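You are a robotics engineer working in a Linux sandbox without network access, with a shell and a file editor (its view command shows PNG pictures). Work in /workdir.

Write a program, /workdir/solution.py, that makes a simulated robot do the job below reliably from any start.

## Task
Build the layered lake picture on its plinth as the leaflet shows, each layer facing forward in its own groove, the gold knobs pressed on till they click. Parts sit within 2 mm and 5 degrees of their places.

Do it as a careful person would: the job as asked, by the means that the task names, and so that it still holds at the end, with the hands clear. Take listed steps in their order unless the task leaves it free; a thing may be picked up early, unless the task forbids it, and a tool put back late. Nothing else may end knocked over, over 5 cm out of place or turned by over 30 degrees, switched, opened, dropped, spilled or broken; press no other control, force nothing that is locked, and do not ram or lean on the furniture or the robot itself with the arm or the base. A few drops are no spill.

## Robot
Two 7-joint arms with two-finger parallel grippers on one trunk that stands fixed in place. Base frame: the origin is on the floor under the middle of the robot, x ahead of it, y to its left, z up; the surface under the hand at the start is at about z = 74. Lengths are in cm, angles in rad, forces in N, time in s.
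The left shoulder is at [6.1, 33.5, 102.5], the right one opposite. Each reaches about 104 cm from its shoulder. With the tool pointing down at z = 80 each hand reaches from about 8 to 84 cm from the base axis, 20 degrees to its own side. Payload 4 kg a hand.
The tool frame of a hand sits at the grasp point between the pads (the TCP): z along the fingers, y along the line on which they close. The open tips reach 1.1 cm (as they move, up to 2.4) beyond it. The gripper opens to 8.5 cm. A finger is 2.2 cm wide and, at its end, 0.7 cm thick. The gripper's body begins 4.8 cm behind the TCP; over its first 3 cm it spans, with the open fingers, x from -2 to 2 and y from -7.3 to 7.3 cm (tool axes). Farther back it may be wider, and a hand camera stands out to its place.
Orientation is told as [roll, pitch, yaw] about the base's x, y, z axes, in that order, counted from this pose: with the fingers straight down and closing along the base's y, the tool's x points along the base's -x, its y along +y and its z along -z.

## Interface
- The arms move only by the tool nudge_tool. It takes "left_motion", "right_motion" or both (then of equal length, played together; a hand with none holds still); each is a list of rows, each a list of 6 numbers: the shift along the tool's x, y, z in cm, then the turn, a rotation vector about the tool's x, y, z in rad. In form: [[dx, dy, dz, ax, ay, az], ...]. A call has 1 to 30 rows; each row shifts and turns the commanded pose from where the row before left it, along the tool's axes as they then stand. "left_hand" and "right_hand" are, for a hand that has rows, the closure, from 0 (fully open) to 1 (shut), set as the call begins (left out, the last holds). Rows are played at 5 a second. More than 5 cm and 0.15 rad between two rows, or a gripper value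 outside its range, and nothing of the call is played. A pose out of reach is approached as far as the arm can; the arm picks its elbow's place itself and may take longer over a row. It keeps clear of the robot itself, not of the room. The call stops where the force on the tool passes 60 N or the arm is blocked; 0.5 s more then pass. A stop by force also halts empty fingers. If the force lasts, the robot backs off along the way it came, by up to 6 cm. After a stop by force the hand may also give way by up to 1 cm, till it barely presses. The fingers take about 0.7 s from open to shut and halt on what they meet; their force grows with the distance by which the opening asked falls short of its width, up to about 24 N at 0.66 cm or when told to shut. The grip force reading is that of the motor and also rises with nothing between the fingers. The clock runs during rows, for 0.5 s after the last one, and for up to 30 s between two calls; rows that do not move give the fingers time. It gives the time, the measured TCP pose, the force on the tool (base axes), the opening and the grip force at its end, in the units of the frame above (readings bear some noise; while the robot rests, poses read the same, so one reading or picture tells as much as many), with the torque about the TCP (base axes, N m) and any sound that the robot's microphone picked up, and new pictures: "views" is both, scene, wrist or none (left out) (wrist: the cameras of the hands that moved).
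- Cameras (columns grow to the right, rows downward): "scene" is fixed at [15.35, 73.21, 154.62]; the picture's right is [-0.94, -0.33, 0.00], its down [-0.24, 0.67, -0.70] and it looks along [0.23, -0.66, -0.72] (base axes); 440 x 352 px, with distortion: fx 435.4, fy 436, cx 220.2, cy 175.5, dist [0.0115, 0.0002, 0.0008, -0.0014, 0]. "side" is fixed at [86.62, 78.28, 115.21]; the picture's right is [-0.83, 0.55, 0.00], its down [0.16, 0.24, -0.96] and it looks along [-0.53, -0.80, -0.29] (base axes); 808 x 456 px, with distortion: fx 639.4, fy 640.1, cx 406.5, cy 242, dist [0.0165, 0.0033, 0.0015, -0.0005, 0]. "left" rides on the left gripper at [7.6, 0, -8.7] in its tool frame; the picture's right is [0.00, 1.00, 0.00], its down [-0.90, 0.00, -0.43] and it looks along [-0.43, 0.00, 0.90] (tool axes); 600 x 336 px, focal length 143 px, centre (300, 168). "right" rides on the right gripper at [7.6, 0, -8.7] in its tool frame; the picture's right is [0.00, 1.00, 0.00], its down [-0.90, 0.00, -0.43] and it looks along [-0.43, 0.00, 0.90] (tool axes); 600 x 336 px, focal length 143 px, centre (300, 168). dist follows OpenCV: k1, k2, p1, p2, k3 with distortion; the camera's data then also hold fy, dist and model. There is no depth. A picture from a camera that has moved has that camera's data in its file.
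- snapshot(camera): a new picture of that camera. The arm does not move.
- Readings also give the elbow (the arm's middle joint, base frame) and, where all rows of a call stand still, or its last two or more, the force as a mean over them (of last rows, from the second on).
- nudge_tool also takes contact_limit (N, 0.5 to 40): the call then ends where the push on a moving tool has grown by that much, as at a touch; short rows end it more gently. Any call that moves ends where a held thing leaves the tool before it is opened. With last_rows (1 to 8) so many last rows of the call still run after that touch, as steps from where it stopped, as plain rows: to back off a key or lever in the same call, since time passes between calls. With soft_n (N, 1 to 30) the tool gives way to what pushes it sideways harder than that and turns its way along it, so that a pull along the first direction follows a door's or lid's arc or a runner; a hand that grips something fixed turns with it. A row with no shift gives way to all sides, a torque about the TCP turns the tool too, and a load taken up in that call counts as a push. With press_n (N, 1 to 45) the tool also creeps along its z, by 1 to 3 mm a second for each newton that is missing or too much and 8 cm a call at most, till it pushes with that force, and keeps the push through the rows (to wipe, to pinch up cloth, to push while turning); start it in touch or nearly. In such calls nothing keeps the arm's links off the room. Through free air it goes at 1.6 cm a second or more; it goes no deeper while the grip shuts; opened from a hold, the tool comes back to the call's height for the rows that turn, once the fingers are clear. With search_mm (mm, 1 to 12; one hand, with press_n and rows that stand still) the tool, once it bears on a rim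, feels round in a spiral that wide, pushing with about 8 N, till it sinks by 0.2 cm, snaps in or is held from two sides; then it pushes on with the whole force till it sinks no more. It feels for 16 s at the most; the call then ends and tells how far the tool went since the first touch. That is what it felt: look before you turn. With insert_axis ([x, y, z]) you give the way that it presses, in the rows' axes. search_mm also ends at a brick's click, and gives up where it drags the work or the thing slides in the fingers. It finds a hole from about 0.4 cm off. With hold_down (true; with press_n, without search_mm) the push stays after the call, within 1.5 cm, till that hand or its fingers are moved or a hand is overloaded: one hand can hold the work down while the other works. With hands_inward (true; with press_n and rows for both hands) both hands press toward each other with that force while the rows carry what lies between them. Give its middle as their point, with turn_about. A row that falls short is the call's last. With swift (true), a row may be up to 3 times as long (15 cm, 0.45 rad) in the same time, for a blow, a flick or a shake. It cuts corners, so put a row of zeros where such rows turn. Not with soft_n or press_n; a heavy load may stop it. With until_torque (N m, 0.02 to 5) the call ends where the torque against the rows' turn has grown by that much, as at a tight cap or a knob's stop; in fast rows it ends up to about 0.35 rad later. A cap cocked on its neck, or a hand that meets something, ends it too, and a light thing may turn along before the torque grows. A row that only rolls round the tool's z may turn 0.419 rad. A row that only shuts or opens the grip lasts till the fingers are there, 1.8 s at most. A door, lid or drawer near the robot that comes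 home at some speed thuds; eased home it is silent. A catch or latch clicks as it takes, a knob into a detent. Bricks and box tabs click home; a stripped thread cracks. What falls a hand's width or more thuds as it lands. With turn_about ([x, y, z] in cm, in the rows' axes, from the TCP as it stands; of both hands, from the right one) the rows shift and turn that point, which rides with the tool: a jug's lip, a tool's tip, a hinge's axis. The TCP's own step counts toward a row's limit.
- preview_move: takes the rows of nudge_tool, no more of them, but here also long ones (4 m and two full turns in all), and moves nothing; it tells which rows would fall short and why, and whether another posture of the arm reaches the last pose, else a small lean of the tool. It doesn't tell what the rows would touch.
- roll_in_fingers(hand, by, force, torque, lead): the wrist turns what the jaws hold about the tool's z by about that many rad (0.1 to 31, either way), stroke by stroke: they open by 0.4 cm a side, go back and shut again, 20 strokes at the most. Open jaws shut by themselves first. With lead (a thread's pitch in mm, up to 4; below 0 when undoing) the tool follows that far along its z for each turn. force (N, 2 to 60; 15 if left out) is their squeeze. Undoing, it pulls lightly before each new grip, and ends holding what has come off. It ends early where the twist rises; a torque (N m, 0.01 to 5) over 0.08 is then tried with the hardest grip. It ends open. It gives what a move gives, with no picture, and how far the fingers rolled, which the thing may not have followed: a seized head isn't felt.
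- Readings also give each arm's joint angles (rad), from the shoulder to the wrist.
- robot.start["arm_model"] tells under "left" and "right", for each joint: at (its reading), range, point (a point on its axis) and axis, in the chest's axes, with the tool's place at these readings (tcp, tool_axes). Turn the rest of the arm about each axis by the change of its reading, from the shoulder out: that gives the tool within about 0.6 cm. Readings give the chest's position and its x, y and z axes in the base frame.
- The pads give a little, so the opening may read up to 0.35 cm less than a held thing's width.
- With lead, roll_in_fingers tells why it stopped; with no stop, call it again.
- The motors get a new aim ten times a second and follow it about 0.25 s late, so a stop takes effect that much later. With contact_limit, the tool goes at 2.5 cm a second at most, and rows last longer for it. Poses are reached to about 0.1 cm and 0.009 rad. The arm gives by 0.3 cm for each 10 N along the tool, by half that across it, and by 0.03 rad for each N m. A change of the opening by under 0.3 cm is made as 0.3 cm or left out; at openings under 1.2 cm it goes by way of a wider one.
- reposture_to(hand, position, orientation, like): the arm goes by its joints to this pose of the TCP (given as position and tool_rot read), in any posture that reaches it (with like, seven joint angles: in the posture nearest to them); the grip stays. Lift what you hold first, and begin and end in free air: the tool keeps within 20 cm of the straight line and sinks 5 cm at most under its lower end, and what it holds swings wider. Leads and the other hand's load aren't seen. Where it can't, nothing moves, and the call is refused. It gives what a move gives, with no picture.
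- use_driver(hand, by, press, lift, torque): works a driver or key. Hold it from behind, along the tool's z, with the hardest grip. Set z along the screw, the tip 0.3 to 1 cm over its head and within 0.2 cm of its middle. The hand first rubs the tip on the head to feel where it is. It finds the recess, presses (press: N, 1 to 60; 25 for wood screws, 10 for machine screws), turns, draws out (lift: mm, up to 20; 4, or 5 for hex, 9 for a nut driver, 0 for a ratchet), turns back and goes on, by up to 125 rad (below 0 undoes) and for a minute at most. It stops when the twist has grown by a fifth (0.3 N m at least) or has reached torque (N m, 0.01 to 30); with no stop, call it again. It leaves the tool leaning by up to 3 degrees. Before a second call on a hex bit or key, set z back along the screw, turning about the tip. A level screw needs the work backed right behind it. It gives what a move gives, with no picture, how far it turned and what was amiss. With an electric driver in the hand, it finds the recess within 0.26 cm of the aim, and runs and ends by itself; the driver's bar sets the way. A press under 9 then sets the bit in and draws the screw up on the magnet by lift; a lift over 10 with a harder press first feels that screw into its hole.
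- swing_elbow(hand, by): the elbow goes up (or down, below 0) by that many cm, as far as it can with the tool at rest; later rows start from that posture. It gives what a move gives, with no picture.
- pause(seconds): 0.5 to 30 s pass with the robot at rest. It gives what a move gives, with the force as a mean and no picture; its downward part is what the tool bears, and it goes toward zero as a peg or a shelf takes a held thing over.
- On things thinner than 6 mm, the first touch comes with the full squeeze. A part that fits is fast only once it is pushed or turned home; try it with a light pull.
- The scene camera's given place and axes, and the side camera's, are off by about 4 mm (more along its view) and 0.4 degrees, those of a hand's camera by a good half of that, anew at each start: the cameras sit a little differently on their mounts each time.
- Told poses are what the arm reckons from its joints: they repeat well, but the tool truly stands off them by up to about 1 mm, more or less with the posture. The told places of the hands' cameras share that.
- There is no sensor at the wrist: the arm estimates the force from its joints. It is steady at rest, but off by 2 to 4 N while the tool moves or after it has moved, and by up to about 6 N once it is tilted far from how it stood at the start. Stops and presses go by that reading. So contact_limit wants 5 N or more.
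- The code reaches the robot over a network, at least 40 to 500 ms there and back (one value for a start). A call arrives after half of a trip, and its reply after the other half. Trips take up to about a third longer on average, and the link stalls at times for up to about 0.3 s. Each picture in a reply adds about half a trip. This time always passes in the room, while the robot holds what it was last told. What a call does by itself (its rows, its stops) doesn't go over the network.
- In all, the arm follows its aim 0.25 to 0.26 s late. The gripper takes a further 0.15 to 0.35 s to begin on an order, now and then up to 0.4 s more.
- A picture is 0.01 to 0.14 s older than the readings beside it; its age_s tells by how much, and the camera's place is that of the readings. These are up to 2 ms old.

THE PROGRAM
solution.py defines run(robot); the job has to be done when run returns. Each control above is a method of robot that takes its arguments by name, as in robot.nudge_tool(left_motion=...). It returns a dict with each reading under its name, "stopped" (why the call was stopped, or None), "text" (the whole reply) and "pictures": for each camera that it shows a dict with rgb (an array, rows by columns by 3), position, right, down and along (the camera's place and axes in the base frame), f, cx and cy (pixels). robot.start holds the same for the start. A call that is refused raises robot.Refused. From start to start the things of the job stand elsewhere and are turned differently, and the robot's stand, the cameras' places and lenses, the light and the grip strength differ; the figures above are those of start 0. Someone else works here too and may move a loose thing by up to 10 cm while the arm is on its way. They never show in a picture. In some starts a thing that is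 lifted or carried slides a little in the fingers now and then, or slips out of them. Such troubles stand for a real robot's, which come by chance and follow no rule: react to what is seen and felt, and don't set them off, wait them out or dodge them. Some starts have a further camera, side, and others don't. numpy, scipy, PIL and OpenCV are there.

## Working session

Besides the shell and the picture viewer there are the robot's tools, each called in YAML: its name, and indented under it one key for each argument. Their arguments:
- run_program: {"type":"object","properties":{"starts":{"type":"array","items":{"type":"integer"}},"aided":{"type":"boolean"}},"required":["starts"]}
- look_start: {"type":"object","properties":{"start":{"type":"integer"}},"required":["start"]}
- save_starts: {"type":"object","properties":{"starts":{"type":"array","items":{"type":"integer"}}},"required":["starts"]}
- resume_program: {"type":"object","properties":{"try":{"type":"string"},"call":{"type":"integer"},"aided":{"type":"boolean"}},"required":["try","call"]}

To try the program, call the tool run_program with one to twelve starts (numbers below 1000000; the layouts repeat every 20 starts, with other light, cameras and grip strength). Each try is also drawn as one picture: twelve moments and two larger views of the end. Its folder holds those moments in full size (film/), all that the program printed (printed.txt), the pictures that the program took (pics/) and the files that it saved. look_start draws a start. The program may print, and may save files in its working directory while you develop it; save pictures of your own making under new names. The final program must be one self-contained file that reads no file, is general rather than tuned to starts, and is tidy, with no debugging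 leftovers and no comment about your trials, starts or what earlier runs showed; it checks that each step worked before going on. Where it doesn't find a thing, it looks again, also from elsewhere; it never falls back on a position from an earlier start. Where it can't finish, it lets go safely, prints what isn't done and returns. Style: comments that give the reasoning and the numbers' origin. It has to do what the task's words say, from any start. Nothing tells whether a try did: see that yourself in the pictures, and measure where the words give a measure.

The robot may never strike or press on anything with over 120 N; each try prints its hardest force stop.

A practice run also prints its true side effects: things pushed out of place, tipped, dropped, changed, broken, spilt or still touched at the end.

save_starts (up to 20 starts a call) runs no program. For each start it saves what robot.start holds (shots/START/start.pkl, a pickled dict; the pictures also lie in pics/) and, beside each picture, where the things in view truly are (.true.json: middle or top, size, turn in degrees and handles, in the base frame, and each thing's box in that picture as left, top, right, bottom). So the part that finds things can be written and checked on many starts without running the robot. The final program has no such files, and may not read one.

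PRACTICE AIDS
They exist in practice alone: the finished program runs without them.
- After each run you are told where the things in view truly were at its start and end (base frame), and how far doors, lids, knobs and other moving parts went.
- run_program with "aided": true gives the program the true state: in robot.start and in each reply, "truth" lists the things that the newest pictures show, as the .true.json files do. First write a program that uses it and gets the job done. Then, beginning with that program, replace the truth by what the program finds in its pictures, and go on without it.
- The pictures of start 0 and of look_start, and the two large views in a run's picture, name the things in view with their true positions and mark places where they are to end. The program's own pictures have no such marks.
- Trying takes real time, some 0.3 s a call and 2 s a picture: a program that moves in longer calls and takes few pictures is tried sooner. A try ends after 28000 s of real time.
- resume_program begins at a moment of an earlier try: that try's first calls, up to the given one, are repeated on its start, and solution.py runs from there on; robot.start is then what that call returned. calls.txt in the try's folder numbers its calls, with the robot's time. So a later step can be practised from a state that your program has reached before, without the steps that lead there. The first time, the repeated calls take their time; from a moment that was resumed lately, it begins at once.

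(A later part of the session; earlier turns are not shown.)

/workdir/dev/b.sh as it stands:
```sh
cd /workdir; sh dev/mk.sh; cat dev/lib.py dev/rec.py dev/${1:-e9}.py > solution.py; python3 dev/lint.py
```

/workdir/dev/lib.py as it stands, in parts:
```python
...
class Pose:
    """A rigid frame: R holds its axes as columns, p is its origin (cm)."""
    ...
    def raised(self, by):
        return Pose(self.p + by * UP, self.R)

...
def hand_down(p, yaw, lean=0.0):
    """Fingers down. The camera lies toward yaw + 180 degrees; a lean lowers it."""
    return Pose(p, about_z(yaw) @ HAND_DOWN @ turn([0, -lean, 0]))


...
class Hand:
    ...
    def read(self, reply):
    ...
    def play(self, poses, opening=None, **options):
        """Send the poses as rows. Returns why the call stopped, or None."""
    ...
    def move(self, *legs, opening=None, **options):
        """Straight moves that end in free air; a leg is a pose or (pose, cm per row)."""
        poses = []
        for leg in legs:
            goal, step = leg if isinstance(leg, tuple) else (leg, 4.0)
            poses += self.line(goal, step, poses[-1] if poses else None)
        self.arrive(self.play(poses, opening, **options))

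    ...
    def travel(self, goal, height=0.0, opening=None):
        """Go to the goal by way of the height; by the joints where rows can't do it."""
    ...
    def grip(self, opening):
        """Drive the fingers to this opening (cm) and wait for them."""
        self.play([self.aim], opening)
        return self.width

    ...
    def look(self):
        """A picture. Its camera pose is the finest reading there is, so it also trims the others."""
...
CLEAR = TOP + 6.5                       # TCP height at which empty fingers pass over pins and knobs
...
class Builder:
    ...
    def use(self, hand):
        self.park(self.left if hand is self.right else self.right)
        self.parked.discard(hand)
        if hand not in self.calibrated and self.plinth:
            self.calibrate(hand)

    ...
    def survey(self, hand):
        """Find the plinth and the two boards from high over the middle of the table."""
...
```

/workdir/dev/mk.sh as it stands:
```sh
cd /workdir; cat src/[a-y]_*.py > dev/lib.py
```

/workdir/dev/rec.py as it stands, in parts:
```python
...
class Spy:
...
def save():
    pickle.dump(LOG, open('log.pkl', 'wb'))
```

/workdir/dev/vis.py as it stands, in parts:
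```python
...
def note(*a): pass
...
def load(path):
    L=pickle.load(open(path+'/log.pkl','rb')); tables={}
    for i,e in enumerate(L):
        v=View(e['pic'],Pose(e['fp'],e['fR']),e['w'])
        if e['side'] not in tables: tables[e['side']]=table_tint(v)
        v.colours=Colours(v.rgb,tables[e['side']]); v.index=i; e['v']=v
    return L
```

run_program:
  starts: [2,6,13,18,22,24,10]
  aided: true

```text
start 2: the program ran to its end; ended at 891 s after 527 calls; force stops 0; side effects: sb rose1 broken; picture: runs/017_start2/film.png
truly, at the start (base frame, cm): picture plinth middle [39.2, 2.7, 75.2], turned 52.0 degrees; grooved frame side middle [51.5, -16.3, 81.5], turned -90.0 degrees; grooved frame side middle [51.5, -23.3, 81.5], turned -90.0 degrees; window mount middle [34.7, 27.9, 79.6], turned -88.0 degrees; reeds layer middle [42.3, 28.2, 79.6], turned -88.0 degrees; boat layer middle [49.9, 28.5, 79.6], turned -88.0 degrees; lake layer middle [30.9, 27.8, 79.6], turned -88.0 degrees; pines layer middle [53.7, 28.7, 79.6], turned -88.0 degrees; mountain layer middle [38.5, 28.1, 79.6], turned -88.0 degrees; sky layer middle [46.1, 28.4, 79.6], turned -88.0 degrees; open top plate middle [44.0, -31.3, 75.9], turned 0.0 degrees; pegged paper rose middle [32.3, -30.6, 76.1], turned 161.0 degrees; pegged paper rose middle [40.3, -16.8, 76.4], turned 44.0 degrees; gold knob middle [27.4, -25.5, 74.9], turned -102.0 degrees; gold knob middle [36.2, -9.6, 74.9], turned 178.0 degrees; picture frame board middle [44.0, -23.5, 75.2], turned -90.0 degrees
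truly, at the end (base frame, cm): picture plinth middle [39.2, 2.8, 75.2], turned 52.0 degrees; grooved frame side middle [42.2, 9.0, 81.5], turned -128.0 degrees; grooved frame side middle [33.9, -1.6, 81.5], turned 52.0 degrees; window mount middle [40.0, 2.2, 81.2], turned 52.0 degrees; reeds layer middle [39.4, 2.7, 81.2], turned 52.0 degrees; boat layer middle [38.7, 3.2, 81.2], turned 52.0 degrees; lake layer middle [38.1, 3.7, 81.2], turned 52.0 degrees; pines layer middle [37.5, 4.2, 81.2], turned 52.0 degrees; mountain layer middle [36.9, 4.7, 81.2], turned 52.0 degrees; sky layer middle [36.2, 5.2, 81.2], turned 52.0 degrees; open top plate middle [38.0, 3.7, 86.6], turned 52.0 degrees; pegged paper rose middle [32.3, -30.6, 76.1], turned 161.0 degrees; pegged paper rose middle [40.4, -18.3, 75.9], turned 3.0 degrees; gold knob middle [42.4, 9.2, 87.9], turned -42.0 degrees; gold knob middle [33.8, -1.8, 87.9], turned -87.0 degrees; cardboard base middle [47.4, -43.3, 74.5], turned 88.0 degrees
!! set_knob the gold knob can't be gripped as it lies
!! set_rose the fingers closed to 1.89 cm, not 2.20
!! set_rose the fingers closed to 1.79 cm, not 2.20
!! set_rose the fingers closed to 1.76 cm, not 2.20
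!! set_rose the fingers closed to 1.79 cm, not 2.20
!! set_rose the fingers closed to 1.79 cm, not 2.20
Stopped: the fingers closed to 1.79 cm, not 2.20. Not done: the green rose, the pink rose.

start 6: the program ran to its end; ended at 827 s after 491 calls; force stops 0; side effects: sb rose1 broken; picture: runs/017_start6/film.png
truly, at the start (base frame, cm): picture plinth middle [55.6, 3.3, 75.2], turned 14.0 degrees; grooved frame side middle [60.3, -16.6, 81.5], turned -91.0 degrees; grooved frame side middle [60.1, -23.6, 81.5], turned -91.0 degrees; window mount middle [44.2, 26.6, 79.6], turned -93.0 degrees; reeds layer middle [51.8, 26.3, 79.6], turned -93.0 degrees; boat layer middle [59.4, 25.9, 79.6], turned -93.0 degrees; lake layer middle [40.4, 26.8, 79.6], turned -93.0 degrees; pines layer middle [63.2, 25.7, 79.6], turned -93.0 degrees; mountain layer middle [48.0, 26.4, 79.6], turned -93.0 degrees; sky layer middle [55.6, 26.1, 79.6], turned -93.0 degrees; open top plate middle [52.4, -31.4, 75.9], turned -1.0 degrees; pegged paper rose middle [49.5, -9.8, 74.8], turned 55.0 degrees; pegged paper rose middle [39.1, -25.8, 76.1], turned 37.0 degrees; gold knob middle [56.9, -9.7, 74.9], turned 174.0 degrees; gold knob middle [44.3, -9.8, 74.9], turned -2.0 degrees; picture frame board middle [52.6, -23.6, 75.2], turned -91.0 degrees
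truly, at the end (base frame, cm): picture plinth middle [55.6, 3.3, 75.2], turned 14.0 degrees; grooved frame side middle [61.8, 6.3, 81.5], turned -166.0 degrees; grooved frame side middle [48.7, 3.1, 81.5], turned 14.0 degrees; window mount middle [55.9, 2.3, 81.2], turned 14.0 degrees; reeds layer middle [55.7, 3.1, 81.2], turned 14.0 degrees; boat layer middle [55.5, 3.9, 81.2], turned 14.0 degrees; lake layer middle [55.3, 4.6, 81.2], turned 14.0 degrees; pines layer middle [55.1, 5.4, 81.2], turned 14.0 degrees; mountain layer middle [54.9, 6.2, 81.2], turned 14.0 degrees; sky layer middle [54.7, 7.0, 81.2], turned 14.0 degrees; open top plate middle [55.3, 4.7, 86.6], turned 14.0 degrees; pegged paper rose middle [49.5, -9.8, 74.8], turned 55.0 degrees; pegged paper rose middle [44.5, -23.6, 76.1], turned 76.0 degrees; gold knob middle [48.5, 3.0, 87.9], turned -38.0 degrees; gold knob middle [62.1, 6.4, 87.9], turned 57.0 degrees; cardboard base middle [52.7, -44.3, 74.5], turned 88.0 degrees
!! set_rose the fingers closed to 1.92 cm, not 2.20
!! set_rose out of the right hand's reach
!! set_rose out of the left hand's reach
!! set_rose out of the right hand's reach
!! set_rose out of the right hand's reach
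Stopped: out of the right hand's reach. Not done: the green rose, the pink rose.

start 13: the program ran to its end; ended at 823 s after 479 calls; force stops 0; side effects: none; picture: runs/017_start13/film.png
truly, at the start (base frame, cm): picture plinth middle [43.8, 8.6, 75.2], turned -26.0 degrees; grooved frame side middle [46.9, -10.5, 81.5], turned -86.0 degrees; grooved frame side middle [47.3, -17.5, 81.5], turned -86.0 degrees; window mount middle [31.4, 33.5, 79.6], turned -90.0 degrees; reeds layer middle [39.0, 33.5, 79.6], turned -90.0 degrees; boat layer middle [46.6, 33.5, 79.6], turned -90.0 degrees; lake layer middle [27.6, 33.5, 79.6], turned -90.0 degrees; pines layer middle [50.4, 33.5, 79.6], turned -90.0 degrees; mountain layer middle [35.2, 33.5, 79.6], turned -90.0 degrees; sky layer middle [42.8, 33.5, 79.6], turned -90.0 degrees; open top plate middle [40.4, -26.0, 75.9], turned 4.0 degrees; pegged paper rose middle [24.6, -17.7, 74.8], turned -106.0 degrees; pegged paper rose middle [41.0, -19.3, 76.1], turned -12.0 degrees; gold knob middle [31.6, -16.5, 75.8], turned 115.0 degrees; gold knob middle [22.9, -6.1, 74.9], turned 84.0 degrees; picture layer board middle [39.0, 33.5, 75.0], turned -90.0 degrees
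truly, at the end (base frame, cm): picture plinth middle [43.8, 8.6, 75.2], turned -26.0 degrees; grooved frame side middle [38.3, 12.8, 81.5], turned -26.0 degrees; grooved frame side middle [50.4, 7.0, 81.5], turned 154.0 degrees; window mount middle [43.3, 7.8, 81.2], turned -26.0 degrees; reeds layer middle [43.6, 8.5, 81.2], turned -26.0 degrees; boat layer middle [44.0, 9.2, 81.2], turned -26.0 degrees; lake layer middle [44.4, 9.9, 81.2], turned -26.0 degrees; pines layer middle [44.7, 10.7, 81.2], turned -26.0 degrees; mountain layer middle [45.0, 11.4, 81.2], turned -26.0 degrees; sky layer middle [45.4, 12.0, 81.2], turned -26.0 degrees; open top plate middle [44.3, 9.9, 86.5], turned -26.0 degrees; pegged paper rose middle [38.6, 7.1, 76.4], turned 99.0 degrees; pegged paper rose middle [45.8, 3.7, 76.4], turned 82.0 degrees; gold knob middle [38.1, 12.9, 87.9], turned 128.0 degrees; gold knob middle [50.6, 6.9, 87.9], turned 37.0 degrees; cardboard base middle [38.0, -39.4, 74.5], turned 95.0 degrees
!! set_knob the gold knob can't be gripped as it lies
!! set_knob the gold knob can't be gripped as it lies
!! set_knob the left hand fell short of its aim
The lake picture is built.

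start 18: the program ran to its end; ended at 504 s after 292 calls; force stops 0; side effects: none; picture: runs/017_start18/film.png
truly, at the start (base frame, cm): picture plinth middle [48.6, -1.0, 75.2], turned 13.0 degrees; grooved frame side middle [56.5, -21.3, 81.5], turned -90.0 degrees; grooved frame side middle [56.5, -28.3, 81.5], turned -90.0 degrees; window mount middle [41.9, 21.4, 79.6], turned -86.0 degrees; reeds layer middle [49.5, 21.9, 79.6], turned -86.0 degrees; boat layer middle [57.0, 22.4, 79.6], turned -86.0 degrees; lake layer middle [38.1, 21.1, 79.6], turned -86.0 degrees; pines layer middle [60.8, 22.6, 79.6], turned -86.0 degrees; mountain layer middle [45.7, 21.6, 79.6], turned -86.0 degrees; sky layer middle [53.2, 22.1, 79.6], turned -86.0 degrees; open top plate middle [49.0, -36.3, 75.9], turned 0.0 degrees; pegged paper rose middle [47.2, -12.1, 75.3], turned -15.0 degrees; pegged paper rose middle [35.8, -35.2, 76.1], turned 10.0 degrees; gold knob middle [34.1, -26.8, 75.0], turned -112.0 degrees; gold knob middle [48.4, -27.7, 75.8], turned 93.0 degrees; picture layer board middle [49.5, 21.9, 75.0], turned -86.0 degrees
truly, at the end (base frame, cm): picture plinth middle [48.6, -1.1, 75.2], turned 13.0 degrees; grooved frame side middle [54.7, 1.8, 81.5], turned -167.0 degrees; grooved frame side middle [41.7, -1.3, 81.5], turned 13.0 degrees; window mount middle [48.8, -2.1, 81.2], turned 14.0 degrees; reeds layer middle [48.6, -1.4, 81.2], turned 14.0 degrees; boat layer middle [48.4, -0.6, 81.2], turned 14.0 degrees; lake layer middle [48.3, 0.2, 81.2], turned 14.0 degrees; pines layer middle [48.1, 1.0, 81.2], turned 14.0 degrees; mountain layer middle [47.9, 1.7, 81.2], turned 14.0 degrees; sky layer middle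 [47.7, 2.5, 81.2], turned 14.0 degrees; open top plate middle [48.3, 0.3, 86.5], turned 14.0 degrees; pegged paper rose middle [47.2, -12.1, 75.3], turned -15.0 degrees; pegged paper rose middle [35.8, -35.2, 76.1], turned 11.0 degrees; gold knob middle [34.1, -26.8, 75.0], turned -112.0 degrees; gold knob middle [42.6, -14.6, 74.9], turned -73.0 degrees; cardboard base middle [48.8, -48.3, 74.5], turned 92.0 degrees
!! set_knob the part slipped out of the right hand
!! set_knob the gold knob can't be gripped as it lies
!! set_knob the gold knob can't be gripped as it lies
!! set_knob the gold knob can't be gripped as it lies
!! set_knob the gold knob can't be gripped as it lies
Stopped: the gold knob can't be gripped as it lies. Not done: the left knob, the right knob, the green rose, the pink rose.

start 22: the program ran to its end; ended at 201 s after 124 calls; force stops 0; side effects: none; picture: runs/017_start22/film.png
truly, at the start (base frame, cm): picture plinth middle [39.2, 2.7, 75.2], turned 52.0 degrees; grooved frame side middle [51.5, -16.3, 81.5], turned -90.0 degrees; grooved frame side middle [51.5, -23.3, 81.5], turned -90.0 degrees; window mount middle [34.7, 27.9, 79.6], turned -88.0 degrees; reeds layer middle [42.3, 28.2, 79.6], turned -88.0 degrees; boat layer middle [49.9, 28.5, 79.6], turned -88.0 degrees; lake layer middle [30.9, 27.8, 79.6], turned -88.0 degrees; pines layer middle [53.7, 28.7, 79.6], turned -88.0 degrees; mountain layer middle [38.5, 28.1, 79.6], turned -88.0 degrees; sky layer middle [46.1, 28.4, 79.6], turned -88.0 degrees; open top plate middle [44.0, -31.3, 75.9], turned 0.0 degrees; pegged paper rose middle [32.3, -30.6, 76.1], turned 161.0 degrees; pegged paper rose middle [40.3, -16.8, 76.4], turned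 44.0 degrees; gold knob middle [27.4, -25.5, 74.9], turned -102.0 degrees; gold knob middle [36.2, -9.6, 74.9], turned 178.0 degrees; picture layer board middle [42.3, 28.2, 75.0], turned -88.0 degrees
truly, at the end (base frame, cm): picture plinth middle [39.2, 2.7, 75.2], turned 53.0 degrees; grooved frame side middle [42.2, 8.9, 81.5], turned -127.0 degrees; grooved frame side middle [34.0, -1.8, 81.5], turned 53.0 degrees; window mount middle [34.7, 27.9, 79.6], turned -88.0 degrees; reeds layer middle [42.8, 28.2, 79.6], turned -88.0 degrees; boat layer middle [49.9, 28.5, 79.6], turned -88.0 degrees; lake layer middle [30.9, 27.8, 79.6], turned -88.0 degrees; pines layer middle [53.7, 28.7, 79.6], turned -88.0 degrees; mountain layer middle [40.7, 28.6, 80.0], turned -88.0 degrees; sky layer middle [36.1, 4.9, 81.2], turned 52.0 degrees; open top plate middle [44.0, -31.3, 75.9], turned 0.0 degrees; pegged paper rose middle [32.3, -30.6, 76.1], turned 161.0 degrees; pegged paper rose middle [40.3, -16.8, 76.4], turned 44.0 degrees; gold knob middle [27.4, -25.5, 74.9], turned -102.0 degrees; gold knob middle [36.2, -9.6, 74.9], turned 178.0 degrees; cardboard base middle [47.4, -43.3, 74.5], turned 88.0 degrees
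!! set_layer the part slipped out of the left hand
!! set_layer the mountain layer isn't where it was
!! set_layer the mountain layer isn't where it was
!! set_layer the mountain layer isn't where it was
Stopped: the mountain layer isn't where it was. Not done: the mountain layer, the pines layer, the lake layer, the boat layer, the reeds layer, the window layer, the top plate, the left knob, the right knob, the green rose, the pink rose.

start 24: the program ran to its end; ended at 780 s after 411 calls; force stops 0; side effects: none; picture: runs/017_start24/film.png
truly, at the start (base frame, cm): picture plinth middle [42.7, -3.2, 75.2], turned 119.0 degrees; grooved frame side middle [46.5, -22.0, 81.5], turned -91.0 degrees; grooved frame side middle [46.4, -29.0, 81.5], turned -91.0 degrees; window mount middle [31.4, 23.5, 79.6], turned -90.0 degrees; reeds layer middle [39.0, 23.5, 79.6], turned -90.0 degrees; boat layer middle [46.6, 23.5, 79.6], turned -90.0 degrees; lake layer middle [27.6, 23.5, 79.6], turned -90.0 degrees; pines layer middle [50.4, 23.5, 79.6], turned -90.0 degrees; mountain layer middle [35.2, 23.5, 79.6], turned -90.0 degrees; sky layer middle [42.8, 23.5, 79.6], turned -90.0 degrees; open top plate middle [38.8, -36.9, 75.9], turned -1.0 degrees; pegged paper rose middle [30.1, -19.9, 76.4], turned -35.0 degrees; pegged paper rose middle [40.1, -23.4, 76.1], turned 178.0 degrees; gold knob middle [26.5, -30.8, 75.8], turned 90.0 degrees; gold knob middle [29.0, -10.8, 75.0], turned 160.0 degrees; lake picture leaflet middle [67.5, -10.8, 87.3], turned -82.0 degrees
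truly, at the end (base frame, cm): picture plinth middle [42.6, -3.3, 75.2], turned 119.0 degrees; grooved frame side middle [38.2, 1.9, 81.5], turned -61.0 degrees; grooved frame side middle [44.7, -9.9, 81.5], turned 119.0 degrees; window mount middle [43.5, -2.8, 81.2], turned 119.0 degrees; reeds layer middle [42.8, -3.2, 81.2], turned 119.0 degrees; boat layer middle [42.1, -3.6, 81.2], turned 119.0 degrees; lake layer middle [41.4, -4.0, 81.2], turned 119.0 degrees; pines layer middle [40.8, -4.4, 81.2], turned 119.0 degrees; mountain layer middle [40.1, -4.8, 81.2], turned 119.0 degrees; sky layer middle [39.4, -5.1, 81.2], turned 119.0 degrees; open top plate middle [41.5, -3.9, 86.5], turned 119.0 degrees; pegged paper rose middle [47.7, -5.1, 76.4], turned -73.0 degrees; pegged paper rose middle [43.9, 1.9, 76.4], turned -57.0 degrees; gold knob middle [38.1, 2.1, 87.9], turned 105.0 degrees; gold knob middle [44.8, -10.1, 87.9], turned 139.0 degrees; cardboard base middle [38.4, -49.3, 74.5], turned 91.0 degrees
!! set_knob no loose gold knob is to be seen
!! set_knob no loose gold knob is to be seen
!! set_rose out of the right hand's reach
The lake picture is built.

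start 10: the program ran to its end; ended at 635 s after 390 calls; force stops 0; side effects: none; picture: runs/017_start10/film.png
truly, at the start (base frame, cm): picture plinth middle [35.7, -5.6, 75.2], turned 179.0 degrees; grooved frame side middle [46.5, -21.2, 81.5], turned -90.0 degrees; grooved frame side middle [46.5, -28.2, 81.5], turned -90.0 degrees; window mount middle [30.4, 19.9, 79.6], turned -92.0 degrees; reeds layer middle [38.0, 19.6, 79.6], turned -92.0 degrees; boat layer middle [45.6, 19.3, 79.6], turned -92.0 degrees; lake layer middle [26.6, 20.1, 79.6], turned -92.0 degrees; pines layer middle [49.4, 19.1, 79.6], turned -92.0 degrees; mountain layer middle [34.2, 19.8, 79.6], turned -92.0 degrees; sky layer middle [41.8, 19.5, 79.6], turned -92.0 degrees; open top plate middle [39.0, -36.3, 75.9], turned 0.0 degrees; pegged paper rose middle [36.7, -18.5, 75.6], turned -39.0 degrees; pegged paper rose middle [29.5, -22.9, 76.1], turned -134.0 degrees; gold knob middle [26.9, -31.1, 75.8], turned -34.0 degrees; gold knob middle [40.5, -16.1, 75.8], turned 152.0 degrees; lake picture leaflet middle [69.6, -5.3, 87.3], turned -95.0 degrees
truly, at the end (base frame, cm): picture plinth middle [35.7, -5.6, 75.2], turned 179.0 degrees; grooved frame side middle [28.9, -6.8, 81.5], turned -1.0 degrees; grooved frame side middle [42.3, -7.1, 81.5], turned 179.0 degrees; window mount middle [35.7, -4.5, 81.2], turned 179.0 degrees; reeds layer middle [35.7, -5.4, 81.2], turned 179.0 degrees; boat layer middle [35.7, -6.2, 81.2], turned 179.0 degrees; lake layer middle [35.7, -7.0, 81.2], turned 179.0 degrees; pines layer middle [35.7, -7.8, 81.2], turned 179.0 degrees; mountain layer middle [35.6, -8.6, 81.2], turned 179.0 degrees; sky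 layer middle [35.6, -9.4, 81.2], turned 179.0 degrees; open top plate middle [35.6, -6.9, 86.5], turned -1.0 degrees; pegged paper rose middle [39.7, -2.0, 76.4], turned 174.0 degrees; pegged paper rose middle [31.7, -1.9, 76.4], turned 45.0 degrees; gold knob middle [28.7, -6.8, 87.9], turned -15.0 degrees; gold knob middle [42.6, -7.1, 87.9], turned -168.0 degrees; cardboard base middle [36.2, -49.2, 74.5], turned 92.0 degrees
!! set_knob no loose gold knob is to be seen
!! set_knob no loose gold knob is to be seen
The lake picture is built.
```

```bash
cd /workdir && cat > dev/n.sh <<'E'
# n.sh run pattern [lines]: notes from the first match on
sed -n "/$2/,\$p" /workdir/runs/$1/notes.txt | grep -v "as much as was asked *$" | grep -v "^  miss" | cut -c1-${4:-190} | head -${3:-60}
E
sh dev/n.sh 017_start2 "== set_rose" 24; echo; sh dev/n.sh 017_start6 "== set_rose" 30; for s in 13 24 10; do grep -E "rose|rim|fed|search" runs/017_start$s/notes.txt | sed -n '/== set_rose/,$p' | grep -v "as much" | cut -c1-170; done; cat runs/017_start2/printed.txt | tail -5
```

```text
== set_rose (<class '<run_path>.GreenRose'>, 1) right 435 t746
  small green rose 126 [ 40.23 -18.24  75.87] [-0. -1.  0.] cost -0.14 lead 2.44
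  way False [ 44.8 -29.1  74.8] lean 45 pick 45 put 45 True [0.   0.   2.21]
  before grip [-0.01  0.07  0.01]
   #446 t763 nudge r {'right_hand': 1.0} [ 40.2  -20.65  77.39] F [-0.5 -1.8 -0.1] w 1.89 heard: crack 
!! set_rose the fingers closed to 1.89 cm, not 2.20 448 
== set_rose (<class '<run_path>.GreenRose'>, 1) right 450 t767
   before swing [-1.27 -0.42 -1.53  1.8  -0.43  1.38 -0.16]
   #453 t774 swing r {'hand': 'right', 'by': 30} [ 29.94 -10.51 103.36] F [-1.4 -3.1  1.1] w 3.45 right hand out of reach, approached as far as the arm can: row 1 [-1.62 -0.14 -2.19  1.8  -0
  small green rose 132 [ 40.24 -18.17  76.03] [-0. -1.  0.] cost 1.26 lead 1.49
  way False [ 43.9 -23.7  74.8] lean 45 pick 45 put 45 True [0.   0.   2.21]
   before swing [-1.8  -0.56 -2.15  2.3  -0.8   0.67 -0.8 ]
   #460 t783 swing r {'hand': 'right', 'by': 30} [ 28.54 -14.53  81.87] F [ 1.6 -0.1  0.9] w 7.05 right hand out of reach, approached as far as the arm can: row 1 [-2.11 -0.44 -2.59  2.31 -0
   #462 t797 repos r {'hand': 'right'} [ 40.24 -20.51  96.64] F [ 1.7 -2.   0.2] w 3.45  [-0.27  0.35 -0.01  2.06 -0.84  1.16  2.36]
  before grip [-0.1   0.07  0.01]
!! set_rose the fingers closed to 1.79 cm, not 2.20 469 
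== set_rose (<class '<run_path>.GreenRose'>, 1) left 472 t809
  small green rose 138 [ 40.31 -18.37  75.97] [ 0.05 -1.    0.  ] cost 1.25 lead 1.41
  way True [44.2 46.2 74. ] lean 82 pick 8 put 20 False [0.   0.   1.61]
  before grip [-0.01  0.06  0.04]
!! set_rose the fingers closed to 1.76 cm, not 2.20 487 
   #491 t842 repos l {'hand': 'left'} [ 42.32  51.53 105.14] F [ 1.9 -2.4 -0.6] w 3.45  [-0.47  0.24  0.    1.56 -0.    1.34 -0.31]
== set_rose (<class '<run_path>.GreenRose'>, 1) right 492 t843
  small green rose 144 [ 40.3  -18.22  75.79] [ 0.05 -1.    0.  ] cost 0.64 lead 1.96

== set_rose (<class '<run_path>.GreenRose'>, 1) right 334 t599
   #336 t606 repos r {'hand': 'right'} [ 30.88 -35.68  96.69] F [ 1.1  0.3 -0.8] w 6.99  [-0.01 -0.04  0.09  2.18  0.01  1.    1.68]
  not green rose [ 38.95 -26.23  75.7 ] 0 False
  small green rose 98 [ 42.13 -29.91  76.  ] [ 0.  0. -1.] cost 1.10 lead 0.66
  way True [ 45.1 -24.6  74.8] lean 142 pick 38 put 28 False [0.8  0.   2.21]
  before grip [ 0.05  0.03 -0.05]
   #355 t635 nudge r {'right_hand': 1.0} [ 42.05 -29.18  77.5 ] F [-0.3  0.3 -0.5] w 1.96 heard: crack 
  ~true in hand 100 pegged paper rose [0.38 0.03 1.39] tilt 176
  small green rose 103 [ 44.89 -23.2   74.93] [-0.56 -0.69  0.47] cost 1.96 lead 0.16
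  small green rose 106 [ 44.18 -23.94  75.08] [0.69 0.56 0.47] cost 2.13 lead 0.17
  way True [ 45.1 -24.6  74.8] lean 68 pick 6 put 6 False [-0.    0.    2.21]
  before grip [-0.06 -0.12  0.05]
!! set_rose the fingers closed to 1.92 cm, not 2.20 380 
== set_rose (<class '<run_path>.GreenRose'>, 1) right 382 t680
  small green rose 112 [ 44.22 -23.88  75.11] [0.74 0.48 0.47] cost 2.34 lead 0.28
  small green rose 115 [ 44.6  -24.07  75.05] [0.05 0.88 0.47] cost 2.36 lead 0.30
  small green rose 118 [ 44.6  -24.06  75.06] [0.05 0.88 0.47] cost 2.37 lead 0.26
!! set_rose out of the right hand's reach 406 
== set_rose (<class '<run_path>.GreenRose'>, 1) left 409 t718
  small green rose 125 [ 44.   -23.39  75.17] [0.86 0.18 0.47] cost 2.42 lead 0.21
  small green rose 128 [ 44.58 -22.97  75.07] [-0.23 -0.85  0.47] cost 2.55 lead 0.07
  small green rose 131 [ 43.96 -23.38  75.07] [ 0.86 -0.18  0.47] cost 2.47 lead 0.09
!! set_rose out of the left hand's reach 435 
== set_rose (<class '<run_path>.GreenRose'>, 1) right 438 t758
  small green rose 139 [ 44.22 -23.85  75.16] [0.76 0.44 0.47] cost 2.38 lead 0.23
  small green rose 142 [ 44.39 -24.02  75.04] [0.48 0.74 0.47] cost 2.35 lead 0.32
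  small green rose 145 [ 44.59 -24.08  75.07] [0.09 0.88 0.47] cost 2.32 lead 0.24
!! set_rose out of the right hand's reach 462 
== set_rose (<class '<run_path>.GreenRose'>, 1) right 464 t792
  small green rose 152 [ 44.21 -23.86  75.15] [0.76 0.44 0.47] cost 2.35 lead 0.24
== set_rose (<class '<run_path>.GreenRose'>, 1) right 404 t683
  small green rose 123 [ 41.02 -19.15  76.02] [0. 0. 1.] cost 0.99 lead 1.72
  ~true in hand 125 pegged paper rose [-0.18 -0.05  2.41] tilt 0
  ~true in hand 126 pegged paper rose [-0.31  0.11  2.37] tilt 0
  rim -0.00 None [0.1  0.02 0.07]
  fed [0. 0. 0.] [ 0.02 -0.02  0.58] 0.72 0.70
  rose top 0.11
== set_rose (<class '<run_path>.PinkRose'>, -1) right 431 t726
  small pink rose 130 [ 24.54 -17.83  74.96] [-0.87 -0.14  0.47] cost 0.64 lead 1.51
  ~true in hand 132 pegged paper rose [0.74 0.1  1.73] tilt 62
  small pink rose 135 [ 40.79 -14.24  75.7 ] [-0.88  0.05  0.47] cost 0.71 lead 1.61
  ~true in hand 137 pegged paper rose [ 0.36 -0.    2.94] tilt 62
  ~true in hand 138 pegged paper rose [0.36 0.29 2.93] tilt 2
  rim 0.08 [ 0.1  -0.02  0.06] [ 0.05 -0.08  0.03]
  fed [0. 0. 0.] [-0.03 -0.    0.61] 0.77 0.78
  rose top 0.09
== set_rose (<class '<run_path>.GreenRose'>, 1) right 329 t621
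  small green rose 89 [ 40.1  -23.41  75.96] [0. 0. 1.] cost 1.18 lead 1.47
  ~true in hand 91 pegged paper rose [-0.22  0.06  2.27] tilt 1
!! set_rose out of the right hand's reach 342 
  ~true in hand 92 pegged paper rose [-0.23  0.04  2.26] tilt 1
== set_rose (<class '<run_path>.GreenRose'>, 1) right 349 t656
  small green rose 96 [ 40.11 -23.53  75.83] [0. 0. 1.] cost 1.26 lead 1.25
  ~true in hand 98 pegged paper rose [-0.16  0.01  2.34] tilt 0
  ~true in hand 99 pegged paper rose [-0.09  0.01  2.27] tilt 0
  rim -0.06 [ 0.09 -0.06  0.07] [ 0.13 -0.07  0.1 ]
   #373 t707 nudge r {'press_n': 9, 'insert_axis': [-0.38203747163308743, -0.003696577477307589, 0.9241394405516692], 'search_mm': 4} [44.69  2.13 79.01] F [2.2 0.9 1.8] 
  search [ 0.33 -0.03  0.42] 0.82 0.64
  rose top -0.00
== set_rose (<class '<run_path>.PinkRose'>, -1) right 380 t718
  small pink rose 102 [ 30.46 -19.4   76.79] [-0.48 -0.74  0.47] cost 2.03 lead 0.04
  small pink rose 104 [ 30.08 -19.85  76.41] [0. 0. 1.] cost 1.71 lead 0.19
  ~true in hand 106 pegged paper rose [0.1  0.06 2.76] tilt 3
  ~true in hand 107 pegged paper rose [ 0.11 -0.03  2.76] tilt 3
  rim -0.01 [-0.01 -0.14 -0.  ] [-0.03 -0.08 -0.02]
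  fed [0. 0. 0.] [ 0.05 -0.    0.53] 0.76 0.69
  rose top 0.01
== set_rose (<class '<run_path>.GreenRose'>, 1) right 313 t494
  small green rose 93 [ 29.57 -22.91  75.91] [0. 0. 1.] cost 1.03 lead 1.74
  ~true in hand 95 pegged paper rose [0.46 0.12 2.34] tilt 1
  ~true in hand 96 pegged paper rose [ 0.42 -0.11  2.39] tilt 0
  rim -0.03 [ 0.05 -0.    0.04] [0.16 0.02 0.11]
   #335 t540 nudge r {'press_n': 9, 'insert_axis': [0.607571930212528, 0.0015885282603421702, 0.7942630711519886], 'search_mm': 4} [31.52 -0.76 79.  ] F [ 1.9 -1.9 -0.7] 
  search [-0.1   0.35  0.5 ] 0.77 0.67
  rose top 0.07
== set_rose (<class '<run_path>.PinkRose'>, -1) right 342 t550
  small pink rose 100 [ 36.81 -18.5   75.48] [0.44 0.76 0.47] cost 0.95 lead 1.27
  ~true in hand 102 pegged paper rose [0.66 0.16 1.83] tilt 62
  small pink rose 105 [ 38.48 -27.93  75.54] [0.66 0.59 0.47] cost 1.02 lead 1.31
  ~true in hand 107 pegged paper rose [-0.56 -0.03  2.49] tilt 62
  ~true in hand 108 pegged paper rose [-0.65  0.14  2.35] tilt 1
  rim 0.06 [0.07 0.09 0.05] [0.05 0.11 0.04]
  fed [0. 0. 0.] [0.04 0.05 0.62] 0.74 0.76
  rose top 0.11
!! set_rose the fingers closed to 1.79 cm, not 2.20
!! set_rose the fingers closed to 1.76 cm, not 2.20
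!! set_rose the fingers closed to 1.79 cm, not 2.20
!! set_rose the fingers closed to 1.79 cm, not 2.20
Stopped: the fingers closed to 1.79 cm, not 2.20. Not done: the green rose, the pink rose.
```

```bash
cd /workdir && cat > dev/t41.py <<'E'
exec(open('dev/vis.py').read())
for s in (2,6,13,24,10):
    L=pickle.load(open('runs/017_start%d/log.pkl'%s,'rb'))
    print(s,[(i,e['w']) for i,e in enumerate(L) if e['tag'].startswith('take<take_small')])
E
python3 dev/t41.py; tail -30 runs/017_start6/calls.txt | cut -c1-220
```

```text
2 [(65, 1.89), (70, 1.85), (75, 1.89), (80, 1.89), (90, 1.89), (95, 1.89), (100, 1.89), (109, 1.89), (117, 1.89), (122, 1.85)]
6 [(61, 1.89), (66, 1.89), (71, 1.85), (80, 1.85), (85, 1.89), (90, 1.89), (100, 1.96)]
13 [(64, 1.89), (96, 1.89), (106, 1.89), (114, 1.89), (119, 1.85), (125, 2.18), (132, 2.26), (137, 2.29)]
24 [(60, 1.87), (85, 1.87), (91, 2.23), (98, 2.23), (106, 2.27)]
10 [(61, 1.87), (89, 1.87), (95, 2.28), (102, 2.07), (107, 2.04)]
462 790.6 s snapshot
463 790.9 s snapshot
464 792.0 s nudge_tool
465 794.9 s nudge_tool
466 795.1 s snapshot
467 797.5 s nudge_tool
468 797.7 s snapshot
469 799.5 s nudge_tool
470 799.7 s snapshot
471 801.3 s nudge_tool
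472 801.5 s snapshot
473 804.7 s nudge_tool
474 804.9 s snapshot
475 806.6 s nudge_tool
476 806.8 s snapshot
477 808.6 s nudge_tool
478 808.9 s snapshot
479 811.1 s nudge_tool
480 811.4 s snapshot
481 813.0 s nudge_tool
482 813.3 s snapshot
483 814.9 s nudge_tool
484 815.1 s snapshot
485 818.4 s nudge_tool
486 818.6 s snapshot
487 821.1 s nudge_tool
488 821.3 s snapshot
489 821.7 s snapshot
490 822.7 s nudge_tool
491 827.3 s nudge_tool
```

```bash
cd /workdir && sh dev/n.sh 017_start22 "== set_layer" 40; echo; sh dev/n.sh 017_start18 "== set_knob" 32; sed -n 100,116p runs/017_start22/calls.txt
```

```text
== set_layer ('sky',) left 63 t124
  board [42.1 28.2 74.8] 3.0000000000000004 0.6897059679031372
rack [42.1 28.5 74.8] -87.0 0.39480844140052795 [4 2 6 0 5 3 1] [0.07 0.14 0.13 0.08 0.21 0.32 0.16]
sky 21 [ 0.42  0.18 -0.11] [ 0.04  0.   -0.59] [0.02 0.02] 40 40
  ~true in hand 22 sky layer [0.08 0.05 4.42] tilt 0
  ~true in hand 23 sky layer [-0.11  0.04  4.46] tilt 0
  plinth 23 [-0.04  0.01  0.01] -0.01 [0.01 0.02] 118 124
  corner 0.08566679875450438
  plinth 24 [0.03 0.04 0.03] -0.08 [0.01 0.01] 159 169
== set_layer ('mountain',) left 85 t159
mountain 25 [-0.02 -0.05 -0.11] [-0.05  0.    0.11] [0.02 0.02] 40 40
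  ~true in hand 26 mountain layer [-0.13 -0.    4.34] tilt 0
   #93 t171 nudge l {} [ 38.47  27.94 101.11] F [ 1.3 -0.9  1.1] w 0.0 stopped in row 5 (left hand): the held thing left the tool 
!! set_layer the part slipped out of the left hand 93 
== set_layer ('mountain',) left 95 t172
mountain 28 [ 0.    0.12 -0.  ] [-0.   -0.   -0.29] [0.6  0.17] 1 38
!! set_layer the mountain layer isn't where it was 97 
== set_layer ('mountain',) left 99 t176
  board [42.4 28.2 74.8] 3.0000000000000004 0.736854612827301
rack [42.4 27.9 74.8] -87.0 0.34622249007225037 [4 1 2 3 0 5] [0.21 0.02 0.2  0.12 0.63 0.12]
mountain 32 [-0.29  0.49 -0.02] [-0.02 -0.    3.  ] [0.02 0.03] 27 40
mountain 33 [0.   0.   0.01] [ 0.04  0.   -0.13] [0.02 0.03] 28 40
mountain 34 [0.03 0.02 0.01] [-0.    0.   -0.14] [0.02 0.04] 29 38
!! set_layer the mountain layer isn't where it was 109 
== set_layer ('mountain',) left 111 t187
  board [42.4 28.2 74.8] 3.0000000000000004 0.7375245690345764
rack [42.4 27.9 74.8] -87.0 0.35321536660194397 [0 1 2 3 4 5] [0.17 0.05 0.2  0.1  0.63 0.19]
mountain 38 [-0.25  0.45 -0.01] [-0.01 -0.    3.25] [0.02 0.03] 30 40
mountain 39 [-0.01  0.01  0.01] [ 0.04  0.   -0.4 ] [0.02 0.03] 30 40
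mountain 40 [-0.    0.01  0.02] [ 0.05  0.   -0.02] [0.02 0.03] 30 40
!! set_layer the mountain layer isn't where it was 121 

== set_knob (-1,) right 206 t360
  small gold knob 59 [ 48.44 -27.86  75.75] [0. 0. 1.] cost 0.81 lead 0.51
  way False [ 42.7 -26.4  74.8] lean 0 pick 0 put 0 False [0.   0.   1.62]
  before grip [ 0.03  0.   -0.01]
  ~true in hand 61 gold knob [-0.02 -0.08  1.41] tilt 0
   #222 t382 nudge r {} [ 40.2  -13.28  94.66] F [-0.8 -1.8 -1.7] w 0.0 heard: thud | stopped in row 9 (right hand): the held thing left the tool 
!! set_knob the part slipped out of the right hand 222 
== set_knob (-1,) right 224 t384
  small gold knob 66 [ 42.64 -14.71  75.09] [0.97 0.26 0.  ] cost 0.57 lead 0.22
  small gold knob 69 [ 42.61 -14.69  75.  ] [0.97 0.26 0.  ] cost 0.43 lead 0.36
!! set_knob the gold knob can't be gripped as it lies 238 
== set_knob (-1,) left 241 t412
  small gold knob 74 [ 42.57 -14.53  75.11] [0.97 0.26 0.  ] cost 0.49 lead 0.21
  small gold knob 77 [ 42.55 -14.52  75.04] [0.95 0.31 0.  ] cost 0.39 lead 0.30
!! set_knob the gold knob can't be gripped as it lies 255 
== set_knob (-1,) right 258 t443
  small gold knob 82 [ 42.64 -14.7   75.16] [0.97 0.26 0.  ] cost 0.68 lead 0.24
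  small gold knob 85 [ 42.62 -14.68  75.04] [0.95 0.31 0.  ] cost 0.50 lead 0.34
!! set_knob the gold knob can't be gripped as it lies 272 
== set_knob (-1,) right 274 t471
   before swing [-0.27  0.79 -1.02  1.47  0.69  1.27  1.27]
   #275 t473 swing r {'hand': 'right', 'by': 30} [ 54.29 -18.91  92.65] F [ 0.2 -1.4 -1.3] w 7.09 right hand out of reach, approached as far as the arm can: row 1 [ 0.2   0.57 -0.12  1.49  0
  small gold knob 90 [ 42.65 -14.71  75.17] [0.97 0.26 0.  ] cost 0.66 lead 0.26
  small gold knob 93 [ 42.63 -14.68  75.05] [0.95 0.31 0.  ] cost 0.50 lead 0.33
!! set_knob the gold knob can't be gripped as it lies 289 
100 177.6 s nudge_tool
101 177.8 s snapshot
102 179.6 s nudge_tool
103 179.8 s snapshot
104 182.1 s nudge_tool
105 182.3 s snapshot
106 183.6 s nudge_tool
107 183.8 s snapshot
108 185.1 s nudge_tool
109 185.3 s snapshot
110 185.7 s snapshot
111 186.7 s nudge_tool
112 188.4 s nudge_tool
113 188.6 s snapshot
114 191.0 s nudge_tool
115 191.3 s snapshot
116 194.2 s nudge_tool
```

View /workdir/runs/017_start22/film.png

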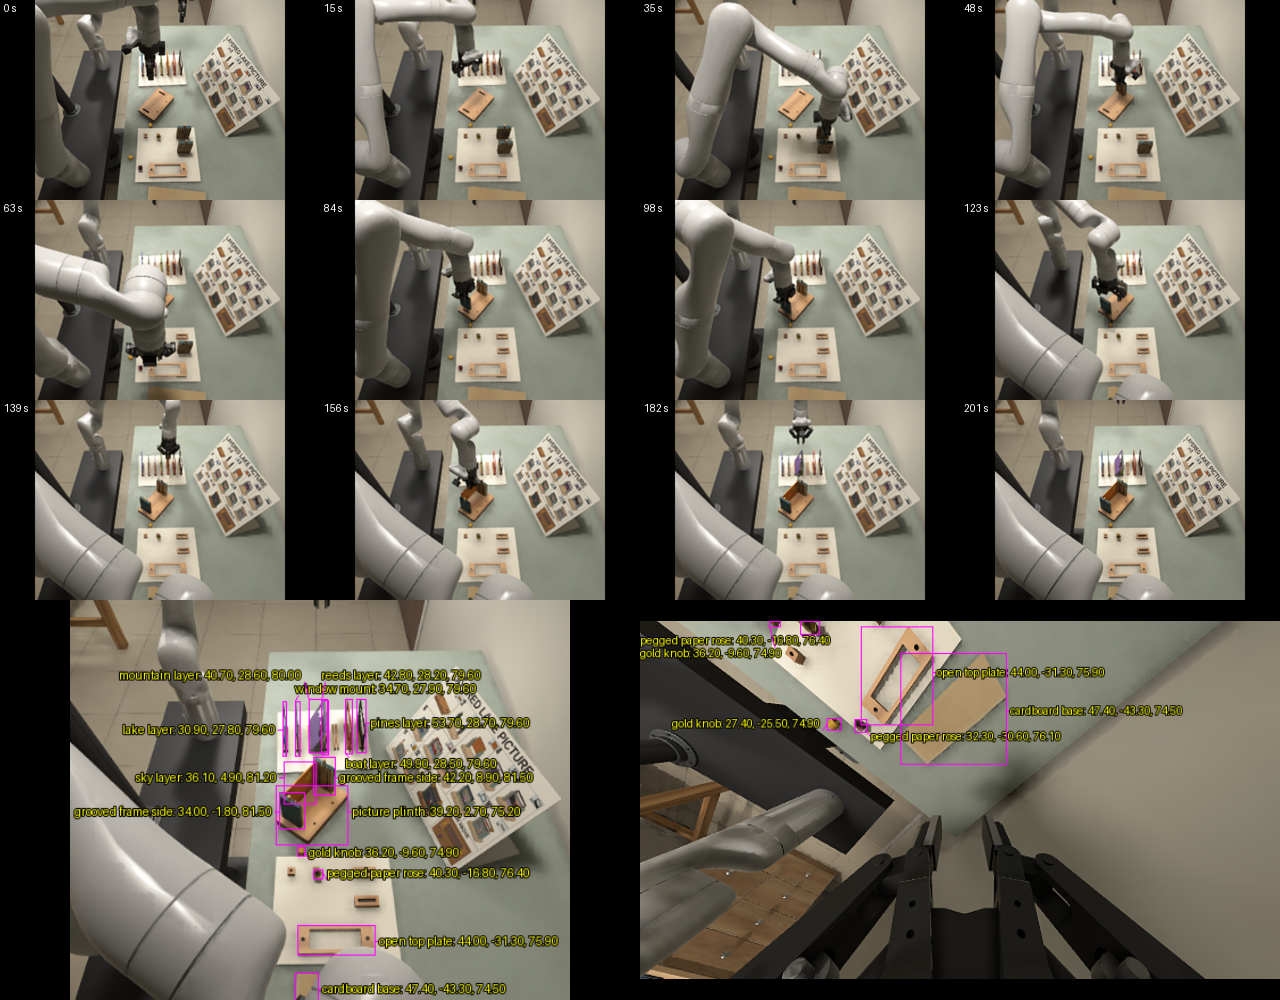

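```bash
cd /workdir && cat > dev/e10.py <<'E'

def run(robot):
    robot=Spy(robot); b=Builder(robot); h=b.right
    try:
        b.use(h); b.survey(h); h.look()
        roses=[t for t in robot.truth if 'rose' in t['name'] and t['tilt']<6]
        for n,t in enumerate(roses):
            c=np.array(t['centre'])
            for k in range(2):
                h.travel(hand_down([c[0],c[1],84],0),CLEAR,3.6); h.look()
                t=min((u for u in robot.truth if 'rose' in u['name']),key=lambda u:np.linalg.norm(np.array(u['centre'])-c)); c=np.array(t['centre'])
            note('rose',t['centre'],t['tilt'],t['yaw'])
            if t['tilt']>6: continue
            top=c[2]+1.3
            def trial(depth,yaw,x,openings):
                p=hand_down([c[0],c[1],top-depth+2.37],yaw)*Pose([x,0,0])
                h.move(p.raised(2.5),opening=3.6); h.move((p,0.5)); out=[]
                for o in openings:
                    h.grip(o); h.play([h.aim]*2) ; r=h.reply
                    out.append('%.2f:%.2f/%.1f'%(o,h.width,r['right_gripper_force']))
                    h.grip(3.3)
                note(' d',depth,'yaw',yaw,'x',x,*out); h.move(p.raised(2.5))
            if n==0:
                trial(1.4,0,0,(2.5,2.35,2.25,2.15,2.05,1.95,1.8,1.6,1.2,0))
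                for yaw in (0.25,0.5,0.75,1.0): trial(1.4,yaw,0,(2.1,1.9,0))
                for d in (1.0,0.7,0.45,0.25): trial(d,0,0,(2.1,1.9,0))
            else:
                for x in (0,0.8,1.2): trial(1.4,0,x,(2.1,1.9,0))
                for yaw in (0,0.3,0.6): trial(0.6,yaw,0,(2.1,1.9,0))
            h.look()
    except Exception:
        note(traceback.format_exc()[-900:]); print('CRASH')
    finally: save()
E
sh dev/b.sh e10
```

```text
never used: ['TRUTH', 'build', 'os', 'run']
unused in small_spots {'count'}
unused in run {'k'}
```

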